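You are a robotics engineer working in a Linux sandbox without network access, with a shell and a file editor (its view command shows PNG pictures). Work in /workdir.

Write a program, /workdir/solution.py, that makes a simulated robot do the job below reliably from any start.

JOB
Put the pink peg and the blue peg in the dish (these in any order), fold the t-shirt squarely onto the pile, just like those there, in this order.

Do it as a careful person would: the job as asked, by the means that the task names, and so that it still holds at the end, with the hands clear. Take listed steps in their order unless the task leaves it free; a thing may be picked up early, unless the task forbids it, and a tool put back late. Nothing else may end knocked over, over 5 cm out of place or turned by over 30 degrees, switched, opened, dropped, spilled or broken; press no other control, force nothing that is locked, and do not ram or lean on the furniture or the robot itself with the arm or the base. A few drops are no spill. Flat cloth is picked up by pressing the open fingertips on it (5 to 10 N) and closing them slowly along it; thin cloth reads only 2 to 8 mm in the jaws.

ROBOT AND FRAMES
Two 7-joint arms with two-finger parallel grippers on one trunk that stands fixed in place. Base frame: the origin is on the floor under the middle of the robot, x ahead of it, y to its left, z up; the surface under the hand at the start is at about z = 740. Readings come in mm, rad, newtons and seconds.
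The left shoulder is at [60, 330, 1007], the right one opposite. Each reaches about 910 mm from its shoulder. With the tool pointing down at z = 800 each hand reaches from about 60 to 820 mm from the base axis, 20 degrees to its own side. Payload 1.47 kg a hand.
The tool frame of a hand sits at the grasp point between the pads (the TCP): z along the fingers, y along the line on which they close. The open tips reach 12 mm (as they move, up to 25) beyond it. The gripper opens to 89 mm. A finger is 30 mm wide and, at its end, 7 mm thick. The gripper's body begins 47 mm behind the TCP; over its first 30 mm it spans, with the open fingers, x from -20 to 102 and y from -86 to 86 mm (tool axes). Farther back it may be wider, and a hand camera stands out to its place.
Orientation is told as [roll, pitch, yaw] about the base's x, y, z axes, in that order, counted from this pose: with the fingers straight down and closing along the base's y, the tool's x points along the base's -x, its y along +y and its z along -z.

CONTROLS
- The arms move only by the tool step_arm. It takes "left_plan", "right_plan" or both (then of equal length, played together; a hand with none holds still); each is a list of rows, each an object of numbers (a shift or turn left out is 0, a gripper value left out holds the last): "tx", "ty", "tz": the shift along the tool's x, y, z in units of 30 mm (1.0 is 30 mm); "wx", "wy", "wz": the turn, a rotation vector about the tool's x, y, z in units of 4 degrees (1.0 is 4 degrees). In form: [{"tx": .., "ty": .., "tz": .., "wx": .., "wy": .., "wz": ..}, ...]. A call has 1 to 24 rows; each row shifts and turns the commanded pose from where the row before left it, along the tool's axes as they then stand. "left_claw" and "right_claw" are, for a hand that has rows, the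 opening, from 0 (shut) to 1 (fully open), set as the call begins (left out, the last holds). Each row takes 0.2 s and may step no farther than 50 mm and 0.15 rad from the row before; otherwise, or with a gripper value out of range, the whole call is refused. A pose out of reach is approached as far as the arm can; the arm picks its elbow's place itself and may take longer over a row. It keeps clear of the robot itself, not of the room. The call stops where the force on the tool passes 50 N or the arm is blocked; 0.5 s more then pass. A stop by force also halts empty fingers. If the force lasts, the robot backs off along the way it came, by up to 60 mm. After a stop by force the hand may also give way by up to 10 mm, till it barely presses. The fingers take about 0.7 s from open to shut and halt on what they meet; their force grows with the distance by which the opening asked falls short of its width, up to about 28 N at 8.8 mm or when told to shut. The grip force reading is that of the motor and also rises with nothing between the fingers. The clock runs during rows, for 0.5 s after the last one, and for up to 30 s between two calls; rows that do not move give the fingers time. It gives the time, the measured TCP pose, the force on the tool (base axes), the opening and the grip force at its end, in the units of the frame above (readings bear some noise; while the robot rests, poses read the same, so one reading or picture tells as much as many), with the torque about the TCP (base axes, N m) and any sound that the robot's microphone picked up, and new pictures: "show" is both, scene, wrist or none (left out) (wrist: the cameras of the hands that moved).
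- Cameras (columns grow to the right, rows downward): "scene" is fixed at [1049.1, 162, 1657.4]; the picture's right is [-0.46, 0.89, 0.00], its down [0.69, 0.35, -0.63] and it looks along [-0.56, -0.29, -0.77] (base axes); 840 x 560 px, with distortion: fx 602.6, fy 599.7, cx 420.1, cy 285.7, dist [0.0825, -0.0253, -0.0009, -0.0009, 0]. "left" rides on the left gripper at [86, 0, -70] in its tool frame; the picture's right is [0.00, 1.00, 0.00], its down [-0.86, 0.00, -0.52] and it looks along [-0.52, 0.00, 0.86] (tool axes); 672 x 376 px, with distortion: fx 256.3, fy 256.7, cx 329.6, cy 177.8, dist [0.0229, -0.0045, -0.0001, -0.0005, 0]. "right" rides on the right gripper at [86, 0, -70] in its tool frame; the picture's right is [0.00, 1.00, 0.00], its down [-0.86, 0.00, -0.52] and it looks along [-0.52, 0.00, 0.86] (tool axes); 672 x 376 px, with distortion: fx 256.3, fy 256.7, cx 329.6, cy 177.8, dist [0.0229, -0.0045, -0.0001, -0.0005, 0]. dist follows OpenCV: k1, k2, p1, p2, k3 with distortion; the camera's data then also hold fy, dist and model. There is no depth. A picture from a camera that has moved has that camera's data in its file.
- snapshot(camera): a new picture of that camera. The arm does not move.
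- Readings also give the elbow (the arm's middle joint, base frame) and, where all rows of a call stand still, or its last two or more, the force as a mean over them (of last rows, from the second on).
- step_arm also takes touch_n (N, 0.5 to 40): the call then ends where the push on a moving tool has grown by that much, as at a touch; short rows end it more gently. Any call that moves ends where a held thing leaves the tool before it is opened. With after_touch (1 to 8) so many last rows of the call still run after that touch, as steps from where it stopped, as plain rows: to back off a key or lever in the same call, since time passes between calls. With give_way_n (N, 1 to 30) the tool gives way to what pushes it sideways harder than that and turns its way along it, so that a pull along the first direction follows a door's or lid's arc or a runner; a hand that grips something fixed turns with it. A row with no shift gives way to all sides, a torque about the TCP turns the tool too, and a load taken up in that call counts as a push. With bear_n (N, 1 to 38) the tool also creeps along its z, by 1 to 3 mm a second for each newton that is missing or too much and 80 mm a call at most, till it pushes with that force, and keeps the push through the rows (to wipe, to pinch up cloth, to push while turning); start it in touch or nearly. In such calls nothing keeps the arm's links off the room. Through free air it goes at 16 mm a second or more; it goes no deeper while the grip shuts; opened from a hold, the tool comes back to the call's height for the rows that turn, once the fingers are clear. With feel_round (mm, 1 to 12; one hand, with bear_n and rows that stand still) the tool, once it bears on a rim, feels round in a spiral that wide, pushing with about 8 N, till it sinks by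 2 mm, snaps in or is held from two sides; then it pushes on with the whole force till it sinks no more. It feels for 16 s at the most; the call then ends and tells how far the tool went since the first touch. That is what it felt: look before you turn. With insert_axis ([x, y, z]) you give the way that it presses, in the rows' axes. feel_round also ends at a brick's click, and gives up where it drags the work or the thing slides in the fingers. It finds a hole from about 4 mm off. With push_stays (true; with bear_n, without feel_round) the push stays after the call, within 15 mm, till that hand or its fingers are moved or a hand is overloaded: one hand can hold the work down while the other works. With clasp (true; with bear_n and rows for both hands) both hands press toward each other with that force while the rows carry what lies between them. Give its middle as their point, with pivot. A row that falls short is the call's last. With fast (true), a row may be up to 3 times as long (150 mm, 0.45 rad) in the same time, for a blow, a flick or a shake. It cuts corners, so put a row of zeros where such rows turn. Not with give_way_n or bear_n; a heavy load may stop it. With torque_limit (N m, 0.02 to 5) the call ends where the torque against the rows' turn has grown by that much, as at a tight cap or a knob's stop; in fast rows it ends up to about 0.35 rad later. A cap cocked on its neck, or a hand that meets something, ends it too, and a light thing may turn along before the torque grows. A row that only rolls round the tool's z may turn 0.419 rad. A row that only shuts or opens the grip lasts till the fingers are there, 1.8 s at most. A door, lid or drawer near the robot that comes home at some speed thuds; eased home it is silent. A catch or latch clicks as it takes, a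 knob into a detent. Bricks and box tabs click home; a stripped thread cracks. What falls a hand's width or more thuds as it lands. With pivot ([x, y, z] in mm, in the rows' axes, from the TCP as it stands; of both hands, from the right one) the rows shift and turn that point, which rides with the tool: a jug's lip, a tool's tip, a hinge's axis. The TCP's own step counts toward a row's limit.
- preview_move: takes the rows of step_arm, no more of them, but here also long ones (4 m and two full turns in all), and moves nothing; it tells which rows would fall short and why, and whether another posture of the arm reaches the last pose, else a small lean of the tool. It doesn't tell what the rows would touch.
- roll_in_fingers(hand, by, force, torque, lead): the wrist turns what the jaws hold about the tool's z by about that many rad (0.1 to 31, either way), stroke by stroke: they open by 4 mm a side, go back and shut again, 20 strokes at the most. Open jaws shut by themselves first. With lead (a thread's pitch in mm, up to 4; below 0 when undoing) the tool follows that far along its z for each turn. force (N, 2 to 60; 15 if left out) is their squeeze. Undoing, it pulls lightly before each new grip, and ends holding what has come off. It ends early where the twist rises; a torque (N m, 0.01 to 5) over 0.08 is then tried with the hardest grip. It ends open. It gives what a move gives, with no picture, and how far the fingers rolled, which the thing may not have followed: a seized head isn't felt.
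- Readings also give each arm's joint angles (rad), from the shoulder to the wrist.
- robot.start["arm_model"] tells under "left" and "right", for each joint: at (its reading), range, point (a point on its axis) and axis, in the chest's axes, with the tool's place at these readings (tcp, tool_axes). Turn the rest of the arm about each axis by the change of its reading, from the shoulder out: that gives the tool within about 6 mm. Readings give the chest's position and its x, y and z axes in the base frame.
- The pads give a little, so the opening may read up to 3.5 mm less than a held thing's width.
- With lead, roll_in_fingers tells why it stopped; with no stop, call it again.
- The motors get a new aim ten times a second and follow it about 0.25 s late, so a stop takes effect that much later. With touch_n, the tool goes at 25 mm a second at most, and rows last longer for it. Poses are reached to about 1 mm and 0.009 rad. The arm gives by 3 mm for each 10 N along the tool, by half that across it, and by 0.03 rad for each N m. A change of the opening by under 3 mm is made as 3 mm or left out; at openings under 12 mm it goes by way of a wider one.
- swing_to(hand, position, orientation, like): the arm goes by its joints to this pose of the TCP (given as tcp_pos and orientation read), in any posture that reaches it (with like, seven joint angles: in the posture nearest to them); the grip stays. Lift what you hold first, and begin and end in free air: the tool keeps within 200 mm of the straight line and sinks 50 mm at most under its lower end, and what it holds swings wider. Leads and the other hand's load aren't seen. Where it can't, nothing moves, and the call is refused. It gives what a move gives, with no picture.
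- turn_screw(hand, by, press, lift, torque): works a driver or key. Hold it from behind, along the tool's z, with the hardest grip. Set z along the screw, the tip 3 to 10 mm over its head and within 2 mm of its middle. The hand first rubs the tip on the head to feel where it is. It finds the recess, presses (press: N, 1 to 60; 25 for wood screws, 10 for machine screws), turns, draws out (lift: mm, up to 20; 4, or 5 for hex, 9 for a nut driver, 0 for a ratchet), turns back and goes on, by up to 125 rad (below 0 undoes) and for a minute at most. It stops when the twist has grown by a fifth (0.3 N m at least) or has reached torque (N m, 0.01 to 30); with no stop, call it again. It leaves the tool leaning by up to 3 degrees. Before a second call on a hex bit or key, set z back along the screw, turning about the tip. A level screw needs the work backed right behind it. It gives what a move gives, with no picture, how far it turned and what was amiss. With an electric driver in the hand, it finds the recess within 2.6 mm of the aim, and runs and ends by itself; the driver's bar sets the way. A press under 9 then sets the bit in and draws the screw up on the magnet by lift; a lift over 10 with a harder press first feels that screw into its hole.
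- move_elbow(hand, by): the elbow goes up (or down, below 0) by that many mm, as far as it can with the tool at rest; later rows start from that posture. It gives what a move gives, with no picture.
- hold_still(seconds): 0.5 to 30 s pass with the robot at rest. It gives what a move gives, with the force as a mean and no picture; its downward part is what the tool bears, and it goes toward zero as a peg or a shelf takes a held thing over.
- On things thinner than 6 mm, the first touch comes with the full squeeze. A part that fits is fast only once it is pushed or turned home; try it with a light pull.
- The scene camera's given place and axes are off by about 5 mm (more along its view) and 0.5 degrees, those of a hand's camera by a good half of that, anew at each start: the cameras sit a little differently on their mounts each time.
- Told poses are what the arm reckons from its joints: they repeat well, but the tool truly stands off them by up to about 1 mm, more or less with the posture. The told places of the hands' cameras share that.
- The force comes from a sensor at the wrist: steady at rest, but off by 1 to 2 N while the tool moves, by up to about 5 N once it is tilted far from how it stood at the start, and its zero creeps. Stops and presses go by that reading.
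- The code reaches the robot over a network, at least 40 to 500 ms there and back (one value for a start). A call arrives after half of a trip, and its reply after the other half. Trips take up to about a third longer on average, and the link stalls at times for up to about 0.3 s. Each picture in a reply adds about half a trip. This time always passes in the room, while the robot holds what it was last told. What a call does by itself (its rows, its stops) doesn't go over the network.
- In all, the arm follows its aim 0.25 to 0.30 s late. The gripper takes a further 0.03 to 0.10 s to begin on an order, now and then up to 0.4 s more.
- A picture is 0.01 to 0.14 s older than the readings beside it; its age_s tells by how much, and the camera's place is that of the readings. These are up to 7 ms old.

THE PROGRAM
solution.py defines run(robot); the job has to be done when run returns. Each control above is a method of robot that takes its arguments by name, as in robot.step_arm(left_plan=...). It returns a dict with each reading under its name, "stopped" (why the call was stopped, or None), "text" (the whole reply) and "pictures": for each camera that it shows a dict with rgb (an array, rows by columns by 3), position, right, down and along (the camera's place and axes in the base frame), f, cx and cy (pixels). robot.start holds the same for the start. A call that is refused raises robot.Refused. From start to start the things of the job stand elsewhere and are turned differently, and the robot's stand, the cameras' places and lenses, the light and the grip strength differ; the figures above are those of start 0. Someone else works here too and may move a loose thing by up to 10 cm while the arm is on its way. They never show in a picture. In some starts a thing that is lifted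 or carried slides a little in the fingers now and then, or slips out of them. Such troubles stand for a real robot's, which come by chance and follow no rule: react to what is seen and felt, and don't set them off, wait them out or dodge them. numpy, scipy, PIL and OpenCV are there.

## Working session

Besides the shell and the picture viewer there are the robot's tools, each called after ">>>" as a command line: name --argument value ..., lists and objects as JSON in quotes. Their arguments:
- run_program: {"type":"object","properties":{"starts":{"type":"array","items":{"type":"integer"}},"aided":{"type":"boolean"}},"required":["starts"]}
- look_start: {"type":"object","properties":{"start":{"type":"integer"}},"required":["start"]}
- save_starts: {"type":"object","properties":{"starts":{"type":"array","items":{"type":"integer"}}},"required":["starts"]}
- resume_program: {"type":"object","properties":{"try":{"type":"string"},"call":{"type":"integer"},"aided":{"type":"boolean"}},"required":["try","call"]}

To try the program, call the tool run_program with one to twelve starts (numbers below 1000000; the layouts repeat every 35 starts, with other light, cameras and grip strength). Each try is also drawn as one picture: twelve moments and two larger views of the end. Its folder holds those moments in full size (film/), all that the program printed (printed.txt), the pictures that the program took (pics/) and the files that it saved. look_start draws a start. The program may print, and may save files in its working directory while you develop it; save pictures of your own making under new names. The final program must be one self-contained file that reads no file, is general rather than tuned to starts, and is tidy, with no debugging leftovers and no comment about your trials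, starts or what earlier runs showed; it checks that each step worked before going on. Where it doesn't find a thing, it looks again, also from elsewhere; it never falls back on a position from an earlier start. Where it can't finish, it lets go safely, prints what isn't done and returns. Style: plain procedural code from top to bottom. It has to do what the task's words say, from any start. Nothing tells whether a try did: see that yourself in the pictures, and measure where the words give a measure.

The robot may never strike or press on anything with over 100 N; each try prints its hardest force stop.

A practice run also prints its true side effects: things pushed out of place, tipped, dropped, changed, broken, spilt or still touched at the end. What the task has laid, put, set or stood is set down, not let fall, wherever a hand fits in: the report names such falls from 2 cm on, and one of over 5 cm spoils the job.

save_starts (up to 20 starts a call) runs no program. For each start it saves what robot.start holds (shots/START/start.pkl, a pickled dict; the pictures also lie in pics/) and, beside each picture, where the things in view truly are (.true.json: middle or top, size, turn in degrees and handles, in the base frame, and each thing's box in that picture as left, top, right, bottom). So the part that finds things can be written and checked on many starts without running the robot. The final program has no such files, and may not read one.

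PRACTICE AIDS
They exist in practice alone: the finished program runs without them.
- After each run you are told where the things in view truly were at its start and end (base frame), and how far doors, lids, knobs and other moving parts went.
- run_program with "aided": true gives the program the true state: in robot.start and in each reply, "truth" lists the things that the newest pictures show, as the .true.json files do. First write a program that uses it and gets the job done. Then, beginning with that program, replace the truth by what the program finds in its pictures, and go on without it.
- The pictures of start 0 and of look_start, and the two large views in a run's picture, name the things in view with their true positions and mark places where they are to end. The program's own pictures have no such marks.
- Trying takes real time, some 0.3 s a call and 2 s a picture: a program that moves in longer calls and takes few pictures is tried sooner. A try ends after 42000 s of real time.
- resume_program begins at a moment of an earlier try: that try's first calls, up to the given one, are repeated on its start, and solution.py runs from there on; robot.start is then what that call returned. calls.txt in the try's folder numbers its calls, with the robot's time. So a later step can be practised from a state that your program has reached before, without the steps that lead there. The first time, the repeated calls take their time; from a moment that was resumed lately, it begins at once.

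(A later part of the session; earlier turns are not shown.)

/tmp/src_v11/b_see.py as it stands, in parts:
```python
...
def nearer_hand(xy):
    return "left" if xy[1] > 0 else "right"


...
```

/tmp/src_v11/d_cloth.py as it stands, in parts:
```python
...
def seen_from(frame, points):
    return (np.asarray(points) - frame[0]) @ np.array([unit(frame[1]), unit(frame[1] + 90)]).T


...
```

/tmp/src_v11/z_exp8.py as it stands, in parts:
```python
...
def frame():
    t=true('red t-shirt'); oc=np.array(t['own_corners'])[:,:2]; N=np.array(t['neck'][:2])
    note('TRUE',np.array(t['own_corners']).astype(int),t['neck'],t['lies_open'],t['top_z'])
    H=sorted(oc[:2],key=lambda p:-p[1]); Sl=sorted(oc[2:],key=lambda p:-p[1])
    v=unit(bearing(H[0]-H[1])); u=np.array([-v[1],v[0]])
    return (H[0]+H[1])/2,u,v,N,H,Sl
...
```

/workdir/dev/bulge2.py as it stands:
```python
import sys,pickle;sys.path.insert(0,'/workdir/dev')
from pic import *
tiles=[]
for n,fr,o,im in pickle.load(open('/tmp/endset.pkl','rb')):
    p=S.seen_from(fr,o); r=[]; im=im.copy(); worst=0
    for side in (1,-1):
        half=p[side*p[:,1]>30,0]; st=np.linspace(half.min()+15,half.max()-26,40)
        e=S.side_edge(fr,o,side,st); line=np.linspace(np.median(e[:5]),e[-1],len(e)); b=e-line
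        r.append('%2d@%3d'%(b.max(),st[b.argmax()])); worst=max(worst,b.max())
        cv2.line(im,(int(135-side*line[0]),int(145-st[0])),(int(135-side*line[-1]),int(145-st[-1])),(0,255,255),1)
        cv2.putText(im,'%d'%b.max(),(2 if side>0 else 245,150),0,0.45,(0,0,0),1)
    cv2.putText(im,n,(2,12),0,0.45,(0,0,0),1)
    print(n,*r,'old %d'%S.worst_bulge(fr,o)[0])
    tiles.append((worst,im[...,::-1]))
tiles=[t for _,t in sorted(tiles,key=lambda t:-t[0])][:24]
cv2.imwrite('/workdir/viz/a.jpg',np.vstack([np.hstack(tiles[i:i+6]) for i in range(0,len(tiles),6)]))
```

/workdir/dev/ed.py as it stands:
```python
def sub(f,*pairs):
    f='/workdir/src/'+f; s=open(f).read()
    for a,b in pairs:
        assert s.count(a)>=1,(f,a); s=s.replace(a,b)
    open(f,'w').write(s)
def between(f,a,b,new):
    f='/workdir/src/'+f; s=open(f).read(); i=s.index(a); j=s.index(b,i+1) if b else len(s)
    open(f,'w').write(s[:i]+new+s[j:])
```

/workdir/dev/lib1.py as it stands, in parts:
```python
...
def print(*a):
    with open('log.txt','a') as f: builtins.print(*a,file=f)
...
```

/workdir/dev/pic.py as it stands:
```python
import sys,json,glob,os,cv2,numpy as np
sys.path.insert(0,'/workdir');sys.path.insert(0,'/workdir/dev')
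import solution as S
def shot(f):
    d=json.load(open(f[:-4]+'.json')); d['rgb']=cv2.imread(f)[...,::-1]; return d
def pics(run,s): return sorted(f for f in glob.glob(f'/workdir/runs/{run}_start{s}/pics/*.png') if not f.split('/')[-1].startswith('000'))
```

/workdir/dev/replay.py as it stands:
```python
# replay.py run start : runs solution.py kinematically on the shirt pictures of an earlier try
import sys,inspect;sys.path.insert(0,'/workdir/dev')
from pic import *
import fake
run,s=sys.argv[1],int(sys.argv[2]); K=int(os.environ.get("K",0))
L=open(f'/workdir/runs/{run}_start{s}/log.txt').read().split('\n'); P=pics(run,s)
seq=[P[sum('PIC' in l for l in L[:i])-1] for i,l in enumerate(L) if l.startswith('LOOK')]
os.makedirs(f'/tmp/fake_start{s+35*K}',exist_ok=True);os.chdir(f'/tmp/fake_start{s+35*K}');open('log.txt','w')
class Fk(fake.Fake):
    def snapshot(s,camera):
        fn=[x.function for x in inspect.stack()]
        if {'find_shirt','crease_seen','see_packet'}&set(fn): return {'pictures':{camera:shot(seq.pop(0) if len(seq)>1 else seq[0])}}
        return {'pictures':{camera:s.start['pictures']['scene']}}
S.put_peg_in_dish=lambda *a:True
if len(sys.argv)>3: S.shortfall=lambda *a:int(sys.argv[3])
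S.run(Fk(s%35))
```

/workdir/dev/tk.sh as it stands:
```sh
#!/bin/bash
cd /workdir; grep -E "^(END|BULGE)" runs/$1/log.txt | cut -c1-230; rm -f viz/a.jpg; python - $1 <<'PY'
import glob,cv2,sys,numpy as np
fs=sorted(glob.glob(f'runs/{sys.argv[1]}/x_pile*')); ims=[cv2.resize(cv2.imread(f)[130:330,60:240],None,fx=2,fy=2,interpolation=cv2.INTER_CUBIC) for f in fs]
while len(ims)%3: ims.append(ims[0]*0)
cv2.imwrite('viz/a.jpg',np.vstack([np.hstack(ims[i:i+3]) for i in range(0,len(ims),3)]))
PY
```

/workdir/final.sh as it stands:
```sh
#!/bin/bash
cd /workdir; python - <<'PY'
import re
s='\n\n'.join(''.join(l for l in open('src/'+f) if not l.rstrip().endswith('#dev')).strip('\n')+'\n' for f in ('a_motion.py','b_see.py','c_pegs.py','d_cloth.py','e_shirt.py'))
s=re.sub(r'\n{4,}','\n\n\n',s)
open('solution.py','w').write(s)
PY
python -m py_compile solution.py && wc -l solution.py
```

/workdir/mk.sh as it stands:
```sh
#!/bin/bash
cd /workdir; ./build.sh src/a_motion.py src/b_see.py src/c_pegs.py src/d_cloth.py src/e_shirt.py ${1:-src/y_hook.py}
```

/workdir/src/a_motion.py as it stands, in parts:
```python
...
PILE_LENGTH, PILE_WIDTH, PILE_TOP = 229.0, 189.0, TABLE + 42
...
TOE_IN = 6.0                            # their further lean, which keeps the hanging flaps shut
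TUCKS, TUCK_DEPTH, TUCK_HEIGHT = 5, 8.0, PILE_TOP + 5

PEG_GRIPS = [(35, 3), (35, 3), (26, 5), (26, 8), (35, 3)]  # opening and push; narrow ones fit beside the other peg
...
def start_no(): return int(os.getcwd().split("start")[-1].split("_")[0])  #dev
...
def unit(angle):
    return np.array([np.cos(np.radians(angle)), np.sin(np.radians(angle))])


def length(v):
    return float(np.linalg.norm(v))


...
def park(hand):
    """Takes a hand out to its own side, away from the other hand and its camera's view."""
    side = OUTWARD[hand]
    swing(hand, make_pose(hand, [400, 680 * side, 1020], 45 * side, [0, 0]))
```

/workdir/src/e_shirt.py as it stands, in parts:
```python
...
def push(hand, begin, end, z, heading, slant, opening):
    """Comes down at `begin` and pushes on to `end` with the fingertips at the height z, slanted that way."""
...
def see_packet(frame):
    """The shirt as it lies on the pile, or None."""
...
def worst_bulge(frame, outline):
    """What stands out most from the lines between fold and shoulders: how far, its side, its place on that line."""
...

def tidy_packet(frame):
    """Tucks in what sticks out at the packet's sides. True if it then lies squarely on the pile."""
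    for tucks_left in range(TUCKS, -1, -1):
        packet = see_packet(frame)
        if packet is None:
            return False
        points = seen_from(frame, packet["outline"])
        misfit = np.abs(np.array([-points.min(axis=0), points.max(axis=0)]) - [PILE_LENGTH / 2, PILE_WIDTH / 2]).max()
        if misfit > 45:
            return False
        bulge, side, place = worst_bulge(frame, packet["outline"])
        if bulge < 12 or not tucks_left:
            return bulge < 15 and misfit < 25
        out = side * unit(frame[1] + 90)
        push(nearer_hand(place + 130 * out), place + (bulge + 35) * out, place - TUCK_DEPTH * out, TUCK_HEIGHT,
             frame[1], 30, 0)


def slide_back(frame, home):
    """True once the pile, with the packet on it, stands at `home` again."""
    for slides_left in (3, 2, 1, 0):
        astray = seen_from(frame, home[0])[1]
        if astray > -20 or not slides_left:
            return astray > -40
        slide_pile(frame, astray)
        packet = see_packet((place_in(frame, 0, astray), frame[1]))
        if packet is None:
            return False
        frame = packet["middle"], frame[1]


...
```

View /workdir/viz/a.jpg

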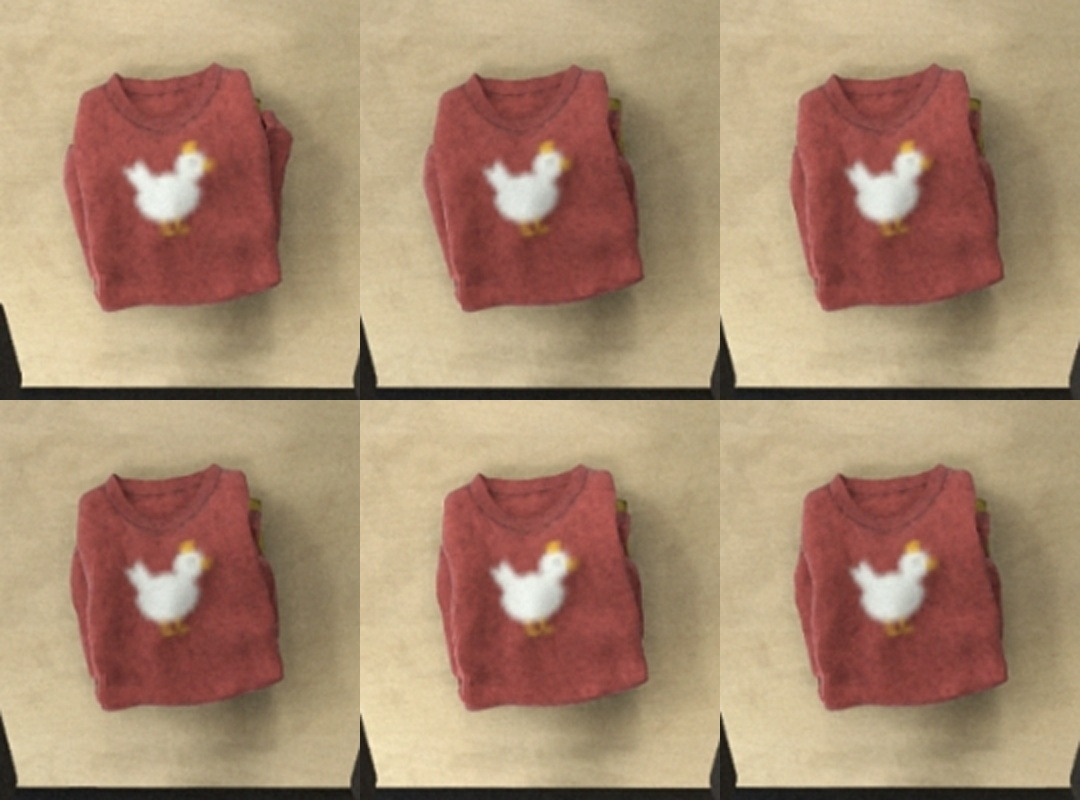

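```bash
cd /workdir && for r in 016_start701 018_start738 019_start1015 020_start1089; do echo == $r; grep -n "^CREASE\|^GRIP_HALF\|^TOE_IN\|^FOLD_AT\|HEM_CREASE" runs/$r/solution.py | cut -c1-170; done; sed -n '/^def fold_side/,/^def fold_in_half/p' runs/018_start738/solution.py | cut -c1-200; for r in 018 019 020; do for d in runs/${r}_start*; do echo $d; grep -h "^SIDE" $d/log.txt | awk '{$1="";print}' | sed -E 's/\[[^]]*\] \[[^]]*\] -?[0-9.]+ //' | tail -4 | tr '\n' ';' | cut -c1-420; echo; done; done | head -50
```

```text
== 016_start701
28:CREASE, HEM_CREASE = 87.0, 65.0         # the side creases' distance from the middle line
29:FOLD_AT = 237.0                         # the cross fold's distance from the collar
30:GRIP_HALF, TOE = 46.0, 11.0             # half the hands' distance on the packet, and their lean toward each other
885:            goal = hem - 22, 2 * (HEM_CREASE - 6 * side) - grip[1] + opening / 2
== 018_start738
28:CREASE, HEM_CREASE = 90.0, 67.0         # the side creases' distance from the middle line
29:FOLD_AT = 237.0                         # the cross fold's distance from the collar
30:GRIP_HALF, TOE = 46.0, 11.0             # half the hands' distance on the packet, and their lean toward each other
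31:TOE_IN = 12.0                           # the left hand's further lean, which keeps the upper flap shut
899:            goal = hem - 22, 2 * (HEM_CREASE - 6 * side) - grip[1] + opening / 2
== 019_start1015
29:CREASE, HEM_CREASE = 89.0, 70.0         # the side creases' distance from the middle line
30:FOLD_AT = 237.0                         # the cross fold's distance from the collar
31:GRIP_HALF, TOE = 46.0, 11.0             # half the hands' distance on the packet, and their lean toward each other
32:TOE_IN = 6.0                            # their further lean, which keeps the hanging flaps shut
907:            goal = hem - 18, 2 * HEM_CREASE - (BODY_HALF - 25 if at_corner else grip[1]) + opening / 2
== 020_start1089
30:CREASE, HEM_CREASE = 89.0, 70.0         # the side creases' distance from the middle line
31:FOLD_AT = 237.0                         # the cross fold's distance from the collar
32:GRIP_HALF, TOE = 46.0, 11.0             # half the hands' distance on the packet, and their lean toward each other
33:TOE_IN = 6.0                            # their further lean, which keeps the hanging flaps shut
905:            goal = hem - 18, 2 * HEM_CREASE - (BODY_HALF - 25 if at_corner else grip[1]) + opening / 2
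def fold_side(frame, outline, side, things):
    """Folds a side onto the back, the sleeve and then the hem's corner. Gives the new frame and outline, or None."""
    collar, hem = ends_of(frame, outline)
    by_sleeve, by_hem = np.arange(collar + 80, collar + 165, 4), np.arange(hem - 90, hem - 8, 4)
    stations, misses = np.linspace(-30, 180, 15), 0
    for _ in range(5):
        inset, opening = (8, 24) if misses == 0 else (12, 36)
        if side_edge(frame, outline, side, by_sleeve).max() > 125:
            grip = side_grip(frame, outline, side, by_sleeve, inset, things)
            goal = grip[0], 2 * (CREASE + 5 - 3 * side) - grip[1] + opening / 2
            done = fold_in(frame, side, grip, goal, opening, 20, CREASE)
            now["tag"] = "side" + "rl"[side > 0] + "2"  #dev
        elif side_edge(frame, outline, side, by_hem).max() > 112:
            grip = side_grip(frame, outline, side, by_hem, inset + 4, things)
            goal = hem - 22, 2 * (HEM_CREASE - 6 * side) - grip[1] + opening / 2
            done = fold_in(frame, side, grip, goal, opening + 10, 11)
            now["tag"] = "side" + "rl"[side > 0] + "3"  #dev
        else:
            return frame, outline
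        misses = 0 if done else misses + 1
        before, outline = outline, find_shirt(frame[0])
        if outline is None:
            break
        moved = side_edge(frame, outline, -side, stations) - side_edge(frame, before, -side, stations)
        frame = shifted(frame, stations, -side * moved)
        note("SIDE", side, now["tag"][-1], done, grip, frame[0], frame[1], *[side_edge(frame, outline, s, np.linspace(-180, 180, 7)).astype(int) for s in (1, -1)], true("red t-shirt").get("top_z"))  #
    return None


def turn_hem_over(frame, outline, inset):
    """Turns the hem's half of the strip over toward the collar, its middle onto the chest's middle line."""
    collar, hem = ends_of(frame, outline)
    right, left = np.median(spans(seen_from(frame, outline), 1, [hem - 15, hem - 25, hem - 35]), axis=0)
    half = np.clip((left - right) / 2 - 22, 58, 65)
    places = [(left + right) / 2 + side * half for side in (1, -1)]
    edges = spans(seen_from(frame, outline), 0, places)[:, 1] - inset
    note("STRIP", frame[0], frame[1], collar, hem, left, right, edges)  #dev
    if pinch({hand: (place_in(frame, edge, across), frame[1] + 90 * OUTWARD[hand])
              for hand, edge, across in zip(BOTH, edges, places)}, thick=25):
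        carry({hand: gable(hand, place_in(frame, 2 * (collar + FOLD_AT) - edge, OUTWARD[hand] * half), 15)
               for hand, edge in zip(BOTH, edges)}, step=35)
    let_go(BOTH, -20 * unit(frame[1]))


def fold_in_half(frame, outline):
runs/018_start738
 -1 2 True [120, 185, 192, 162, 161, 158, 157] [85, 86, 89, 97, 126, 147, 158] 778.0; -1 3 True [114, 183, 190, 160, 159, 158, 157] [85, 88, 87, 85, 84, 77, 74] 777.0; 1 2 True [94, 91, 88, 84, 85, 114, 143] [85, 86, 87, 85, 84, 77, 72] 776.0; 1 3 True [100, 99, 94, 86, 83, 80, 77] [75, 78, 82, 83, 82, 77, 72] 777.0;

runs/018_start762
 -1 2 True [125, 196, 204, 165, 164, 161, 162] [90, 97, 93, 96, 101, 104, 141] 773.0; -1 3 True [123, 198, 208, 165, 163, 164, 162] [86, 94, 93, 91, 90, 90, 87] 773.0; 1 2 True [89, 90, 87, 88, 89, 94, 140] [83, 92, 92, 91, 92, 91, 88] 781.0; 1 3 True [87, 90, 89, 86, 79, 76, 76] [84, 91, 90, 91, 90, 91, 87] 782.0;

runs/018_start910
 -1 2 True [122, 188, 191, 163, 161, 159, 157] [97, 101, 97, 95, 119, 142, 140] 774.0; -1 3 True [122, 191, 192, 163, 160, 159, 158] [93, 96, 96, 95, 94, 91, 88] 774.0; 1 2 True [88, 91, 92, 93, 96, 103, 143] [93, 98, 96, 95, 94, 91, 88] 775.0; 1 3 True [94, 95, 92, 83, 80, 76, 73] [88, 95, 94, 95, 94, 93, 88] 774.0;

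runs/018_start918
 -1 2 True [112, 200, 206, 164, 163, 162, 160] [83, 86, 87, 96, 117, 145, 150] 773.0; -1 3 True [95, 195, 215, 166, 163, 162, 161] [79, 83, 85, 87, 86, 82, 78] 771.0; 1 2 True [88, 95, 90, 88, 90, 95, 137] [76, 82, 85, 87, 86, 83, 78] 776.0; 1 3 True [81, 98, 94, 88, 83, 77, 69] [69, 79, 83, 87, 87, 83, 78] 774.0;

runs/018_start919
 -1 2 True [112, 187, 199, 166, 162, 161, 157] [92, 93, 93, 94, 104, 119, 153] 776.0; -1 3 True [108, 186, 200, 165, 161, 159, 158] [90, 93, 91, 85, 75, 75, 68] 778.0; 1 2 True [89, 95, 95, 95, 97, 101, 135] [89, 93, 91, 85, 77, 74, 68] 780.0; 1 3 True [94, 103, 101, 98, 96, 94, 89] [82, 86, 85, 85, 78, 74, 65] 780.0;

runs/018_start924
 -1 2 True [127, 199, 208, 168, 165, 162, 157] [96, 96, 95, 97, 110, 134, 152] 775.0; -1 3 True [126, 201, 209, 168, 165, 161, 158] [93, 94, 91, 90, 89, 85, 83] 775.0; 1 2 True [93, 92, 92, 92, 94, 99, 133] [91, 93, 92, 91, 87, 85, 84] 780.0; 1 3 True [97, 96, 94, 89, 84, 78, 74] [87, 91, 90, 91, 89, 85, 84] 779.0;

runs/018_start928
 -1 2 True [124, 188, 205, 165, 164, 161, 161] [92, 92, 91, 92, 114, 137, 157] 778.0; -1 3 True [122, 191, 207, 164, 162, 160, 161] [87, 89, 87, 84, 80, 75, 73] 775.0; 1 2 True [86, 87, 87, 87, 92, 96, 138] [87, 89, 87, 86, 80, 75, 73] 776.0; 1 3 True [85, 89, 88, 87, 85, 86, 84] [88, 91, 88, 86, 81, 75, 74] 776.0;

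runs/018_start933
 -1 2 True [129, 191, 206, 165, 163, 162, 160] [74, 79, 81, 81, 104, 138, 120] 777.0; -1 3 True [119, 191, 207, 165, 164, 162, 161] [73, 77, 78, 79, 81, 83, 81] 777.0; 1 2 True [96, 94, 90, 91, 94, 100, 144] [73, 77, 78, 79, 81, 83, 80] 781.0; 1 3 True [96, 95, 91, 87, 87, 85, 84] [73, 78, 79, 79, 82, 83, 80] 778.0;

runs/018_start935
 -1 2 True [134, 223, 201, 167, 164, 164, 161] [89, 89, 87, 91, 95, 106, 129] 781.0; -1 3 True [88, 187, 213, 166, 164, 162, 162] [86, 90, 91, 90, 89, 81, 75] 778.0; 1 2 True [84, 93, 90, 89, 93, 96, 97] [83, 90, 91, 90, 89, 82, 75] 777.0;

runs/018_start939
 -1 2 True [128, 199, 209, 166, 164, 161, 160] [86, 91, 92, 99, 120, 145, 154] 774.0; -1 3 True [107, 196, 214, 166, 164, 162, 161] [83, 87, 87, 84, 83, 78, 75] 772.0; 1 2 True [93, 96, 95, 99, 100, 106, 110] [78, 87, 87, 84, 82, 78, 76] 775.0; 1 3 True [94, 98, 95, 95, 86, 82, 73] [76, 84, 86, 84, 83, 79, 74] 775.0;

runs/018_start940
 -1 2 True [111, 180, 200, 164, 162, 161, 160] [93, 94, 93, 94, 110, 130, 160] 779.0; -1 3 True [106, 179, 198, 164, 161, 161, 160] [91, 93, 90, 87, 85, 79, 76] 779.0; 1 2 True [88, 95, 96, 97, 99, 112, 148] [91, 93, 90, 87, 84, 79, 75] 783.0; 1 3 True [92, 99, 95, 84, 79, 74, 72] [84, 89, 89, 87, 85, 79, 74] 784.0;

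runs/018_start944
 -1 2 True [116, 196, 197, 161, 160, 159, 158] [90, 93, 91, 90, 102, 132, 151] 774.0; -1 3 True [115, 195, 202, 161, 160, 159, 159] [89, 92, 91, 90, 84, 81, 75] 774.0; 1 2 True [91, 95, 93, 96, 104, 109, 115] [89, 92, 91, 88, 85, 81, 76] 777.0; 1 3 True [93, 96, 94, 90, 82, 78, 71] [86, 91, 89, 88, 85, 81, 76] 777.0;

runs/019_start1015
 -1 2 True [108, 184, 197, 161, 160, 159, 157] [95, 95, 92, 90, 99, 128, 148] 777.0; -1 3 True [108, 184, 199, 161, 160, 159, 159] [95, 95, 94, 90, 89, 86, 80] 777.0; 1 2 True [88, 94, 91, 91, 92, 109, 143] [95, 95, 94, 90, 89, 86, 80] 778.0; 1 3 True [88, 92, 89, 87, 86, 86, 83] [95, 95, 94, 90, 89, 88, 82] 777.0;

runs/019_start1023
 -1 2 True [108, 193, 171, 156, 157, 158, 158] [85, 90, 89, 88, 113, 140, 128] 780.0; -1 3 True [108, 193, 171, 157, 157, 158, 158] [86, 90, 90, 89, 89, 87, 84] 778.0; 1 2 True [94, 94, 92, 94, 94, 106, 140] [84, 89, 89, 89, 89, 88, 83] 779.0; 1 3 True [92, 93, 91, 94, 92, 89, 85] [86, 91, 89, 89, 89, 88, 83] 779.0;

runs/019_start1032
 -1 2 True [126, 192, 202, 162, 160, 158, 154] [89, 89, 89, 91, 113, 141, 151] 777.0; -1 3 True [124, 194, 201, 162, 160, 157, 154] [87, 87, 88, 85, 85, 82, 79] 776.0; 1 2 True [89, 88, 83, 84, 88, 99, 134] [87, 89, 88, 87, 85, 84, 79] 784.0; 1 3 True [89, 90, 85, 84, 88, 89, 86] [87, 89, 88, 87, 85, 82, 79] 784.0;

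runs/019_start1048
 -1 2 True [117, 193, 196, 161, 160, 159, 157] [86, 89, 89, 91, 102, 116, 143] 774.0; -1 3 True [114, 193, 198, 161, 160, 158, 157] [85, 88, 89, 90, 87, 85, 81] 774.0; 1 2 True [87, 91, 89, 91, 92, 111, 149] [84, 88, 89, 90, 87, 85, 80] 778.0; 1 3 True [88, 92, 90, 91, 92, 93, 92] [84, 88, 89, 90, 87, 85, 81] 778.0;

runs/019_start1053
 -1 2 True [110, 169, 175, 162, 161, 159, 158] [93, 93, 92, 99, 126, 148, 137] 775.0; -1 3 True [112, 167, 175, 162, 161, 159, 158] [95, 94, 92, 91, 92, 88, 85] 774.0; 1 2 True [76, 75, 73, 76, 79, 111, 130] [95, 94, 92, 93, 92, 88, 83] 779.0; 1 3 True [70, 73, 73, 76, 80, 85, 85] [99, 96, 94, 92, 91, 89, 84] 779.0;
```

```bash
cd /workdir && python dev/bulge2.py > /tmp/bulges.txt; python - <<'PY'
import re,glob
B={l.split()[0]:[int(x) for x in re.findall(r'(\d+)@',l)] for l in open('/tmp/bulges.txt')}
rows=[]
for k,b in B.items():
    run,s=k.split('_')
    if run=='027': continue
    L=[l for l in open(f'runs/{run}_start{s}/log.txt') if l.startswith('SIDE')]
    for side in (1,-1):
        M=[l for l in L if int(l.split()[1])==side]
        lists=[[[float(x) for x in g.split(',')] for g in re.findall(r'\[([^]]*)\]',l)] for l in M]
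        kinds=''.join(l.split()[2] for l in M); e=[x[2 if side>0 else 3] for x in lists]
        rows.append((kinds, int(lists[-1][0][1]) if kinds[-1]=='3' else 0, int(max(e[0][-2:])), int(e[-1][-1]), b[side<0], k, side))
import numpy as np
print('no hem fold');[print('  ',r) for r in rows if r[0][-1]=='2']
print('crease pinched');[print('  ',r) for r in rows if r[0][-1]=='3' and r[1]<=122]
R=[r for r in rows if r[0][-1]=='3' and r[1]>122]
for lo,hi in((0,74),(74,80),(80,86),(86,120)):
    x=[r[4] for r in R if lo<=r[3]<hi]; print(lo,hi,len(x),np.mean(x).round(1),sorted(x)[-5:])
PY
```

```text
no hem fold
   ('2', 0, 106, 106, 9, '016_762', -1)
   ('2', 0, 103, 103, 8, '016_822', 1)
   ('2', 0, 97, 97, 8, '018_935', 1)
   ('2', 0, 103, 103, 13, '019_1075', 1)
   ('2', 0, 110, 110, 10, '020_1125', 1)
crease pinched
   ('23', 112, 124, 82, 6, '016_710', -1)
   ('23', 120, 124, 73, 10, '016_738', 1)
   ('23', 122, 133, 74, 3, '018_924', 1)
   ('23', 102, 110, 73, 2, '018_939', 1)
   ('23', 105, 115, 71, 4, '018_944', 1)
   ('23', 122, 127, 86, 15, '020_1136', 1)
0 74 18 8.1 [10, 10, 11, 12, 25]
74 80 15 7.0 [7, 7, 7, 7, 29]
80 86 28 7.4 [9, 13, 14, 21, 26]
86 120 24 6.8 [9, 10, 11, 12, 18]
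```

```bash
cd /workdir && PYTHONPATH=dev python - <<'PY'
from ed import *
between('e_shirt.py','def tidy_packet(frame):','def slide_back(frame, home):','''def tidy_packet(frame):
    """Tucks in what sticks out at the packet's sides, each place once. True if it then lies squarely on the pile."""
    tucked = []
    while True:
        packet = see_packet(frame)
        if packet is None:
            return False
        points = seen_from(frame, packet["outline"])
        misfit = np.abs(np.array([-points.min(axis=0), points.max(axis=0)]) - [PILE_LENGTH / 2, PILE_WIDTH / 2]).max()
        if misfit > 45:
            return False
        bulge, side, place = worst_bulge(frame, packet["outline"])
        if bulge < 12 or len(tucked) == 4 or any(length(place - earlier) < 20 for earlier in tucked):
            return bulge < 15 and misfit < 25
        tucked.append(place)
        out = side * unit(frame[1] + 90)
        hand = nearer_hand(place + 130 * out)
        push(hand, place + (bulge + 35) * out, place - 10 * out, PILE_TOP + 6, frame[1], 30, 0)


''')
sub('a_motion.py',('''TUCKS, TUCK_DEPTH, TUCK_HEIGHT = 5, 8.0, PILE_TOP + 5
''',''))
PY
cat > src/z_tuck.py <<'PY'
def dev_hook(robot):
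    if start_no() == 1239:
        packet = see_packet((np.array([346.0, -470]), -13.0))
        goal = packet["middle"] + 5 * unit(-103) + 3 * unit(-13), -13.0
    else:
        goal = np.array([431.0, 8]), 30.0
    print(tidy_packet(goal))
    park("right"); park("left")
    return True
PY
./mk.sh src/z_tuck.py; diff src/a_motion.py /tmp/src_v11/a_motion.py; sed -n 172,182p runs/027_start1239/calls.txt
```

```text
built
172 294.5 s step_arm
173 302.7 s step_arm
174 304.7 s step_arm
175 306.8 s step_arm
176 309.1 s swing_to
177 309.2 s snapshot
178 310.6 s swing_to
179 310.8 s snapshot
180 313.9 s swing_to
181 317.8 s swing_to
182 319.3 s step_arm
```

>>> resume_program --try "027_start1254" --call 174 --aided true

```text
start 1254: the program ran to its end; ended at 329 s after 16 calls; force stops 0; side effects: none; picture: runs/030_start1254/film.png
truly, at the start (base frame, mm): pink peg middle [355.0, 514.0, 754.0], turned -20.0 degrees; line dish top [608.0, 588.0, 744.0], turned -93.0 degrees; blue peg middle [380.0, 580.0, 754.0], turned -20.0 degrees; red t-shirt middle [727.0, -136.0, 772.0], its own corners (two of the hem, then the upper outer ends) [[656.0, -172.0, 741.0], [719.0, -135.0, 741.0], [812.0, -207.0, 741.0], [646.0, -87.0, 741.0]], the middle of its top edge [813.0, -124.0, 745.0], 21% lying open; folded yellow t-shirt middle [431.0, 8.0, 771.0], turned -60.0 degrees; folded blue t-shirt middle [437.0, 12.0, 750.0], turned -63.0 degrees; wooden mat middle [367.0, 547.0, 743.0], turned -20.0 degrees; dish middle [608.0, 588.0, 760.0], turned -93.0 degrees
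truly, at the end (base frame, mm): pink peg middle [587.0, 591.0, 752.0], turned 89.0 degrees; line dish top [605.0, 588.0, 744.0], turned -92.0 degrees; blue peg middle [616.0, 591.0, 752.0], turned 91.0 degrees; red t-shirt middle [424.0, -2.0, 796.0], its own corners (two of the hem, then the upper outer ends) [[460.0, 119.0, 794.0], [518.0, 13.0, 787.0], [482.0, -46.0, 791.0], [408.0, -14.0, 791.0]], the middle of its top edge [530.0, 62.0, 782.0], 27% lying open; wooden mat middle [368.0, 547.0, 743.0], turned -20.0 degrees; dish middle [605.0, 588.0, 760.0], turned -92.0 degrees
True
```

```bash
cd /workdir && dev/tk.sh 030_start1254
```

```text
END [-111.8, -95.1] [122.4, 107.7] [-93, -93, -93, -91, -90, -90, -89, -89] [84, 84, 88, 91, 96, 100, 105, 107] 820.0 [431.0, 8.0, 771.0] -60.0
BULGE 25.5 1 [439.9, 107.8] 6.7 -1 [500.2, -49.4]
END [-111.6, -95.1] [122.4, 93.2] [-93, -93, -93, -91, -90, -90, -89, -88] [86, 86, 88, 89, 91, 93, 91, 91] 820.0 [431.0, 8.0, 771.0] -60.0
BULGE 12.7 1 [415.2, 91.5] 7.1 -1 [504.5, -46.5]
END [-111.8, -94.1] [122.4, 89.2] [-92, -93, -92, -90, -90, -89, -89, -87] [86, 84, 86, 86, 84, 80, 80, 84] 823.0 [431.0, 8.0, 771.0] -60.0
BULGE 8.9 1 [450.5, 110.3] 7.0 -1 [501.7, -48.0]
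```

View /workdir/viz/a.jpg

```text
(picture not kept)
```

```bash
cd /workdir && sed -i 's/if bulge < 12 or len(tucked)/if bulge < 13 or len(tucked)/' src/e_shirt.py && ./mk.sh && for s in 1053 1064 1075; do K=0 python dev/replay.py 019 $s 2>&1 | tail -2; done; ./final.sh && cp -r src /tmp/src_v12 && cp solution.py /tmp/final_v12.py; grep -n "#dev\|truth\|note(\|dump(\|import os" solution.py; awk 'length>120' solution.py | wc -l; md5sum solution.py; diff /tmp/final_v11.py solution.py; ls runs | tail -4; python -c "
print([l+35*37 for l in (0,2,4,5,7,8,12,14,20,26,31,33)])"
```

```text
built
Not done with the t-shirt: laying it squarely on the pile failed.
1096 solution.py
0
38f6b7775dd0398a33d35efc938371bf  solution.py
997,998c997,998
<     """What stands out most from the lines between the packet's corners: how far, its side, its place on that line."""
<     stations, bulges = seen_from(frame, outline)[:, 0].min() + np.arange(27, 193, 5), []
---
>     """What stands out most from the lines between fold and shoulders: how far, its side, its place on that line."""
>     points, bulges = seen_from(frame, outline), []
999a1000,1001
>         alongs = points[side * points[:, 1] > 30, 0]
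>         stations = np.linspace(alongs.min() + 15, alongs.max() - 26, 40)
1001c1003
<         line = np.linspace(edge[:3].min(), edge[-4:].min(), len(edge))
---
>         line = np.linspace(np.median(edge[:5]), edge[-1], len(edge))
1008,1009c1010,1012
<     """Tucks in what sticks out at the packet's sides. True if it then lies squarely on the pile."""
<     for tucks_left in (3, 2, 1, 0):
---
>     """Tucks in what sticks out at the packet's sides, each place once. True if it then lies squarely on the pile."""
>     tucked = []
>     while True:
1014a1018,1019
>         if misfit > 45:
>             return False
1016c1021
<         if bulge < 11 or misfit > 45 or not tucks_left:
---
>         if bulge < 13 or len(tucked) == 4 or any(length(place - earlier) < 20 for earlier in tucked):
1017a1023
>         tucked.append(place)
1019c1025,1026
<         push(nearer_hand(place + 130 * out), place + (bulge + 35) * out, place - 8 * out, PILE_TOP + 5, frame[1], 30, 0)
---
>         hand = nearer_hand(place + 130 * out)
>         push(hand, place + (bulge + 35) * out, place - 10 * out, PILE_TOP + 6, frame[1], 30, 0)
027_start1259
028_start1231
029_start1231
030_start1254
[1295, 1297, 1299, 1300, 1302, 1303, 1307, 1309, 1315, 1321, 1326, 1328]
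```

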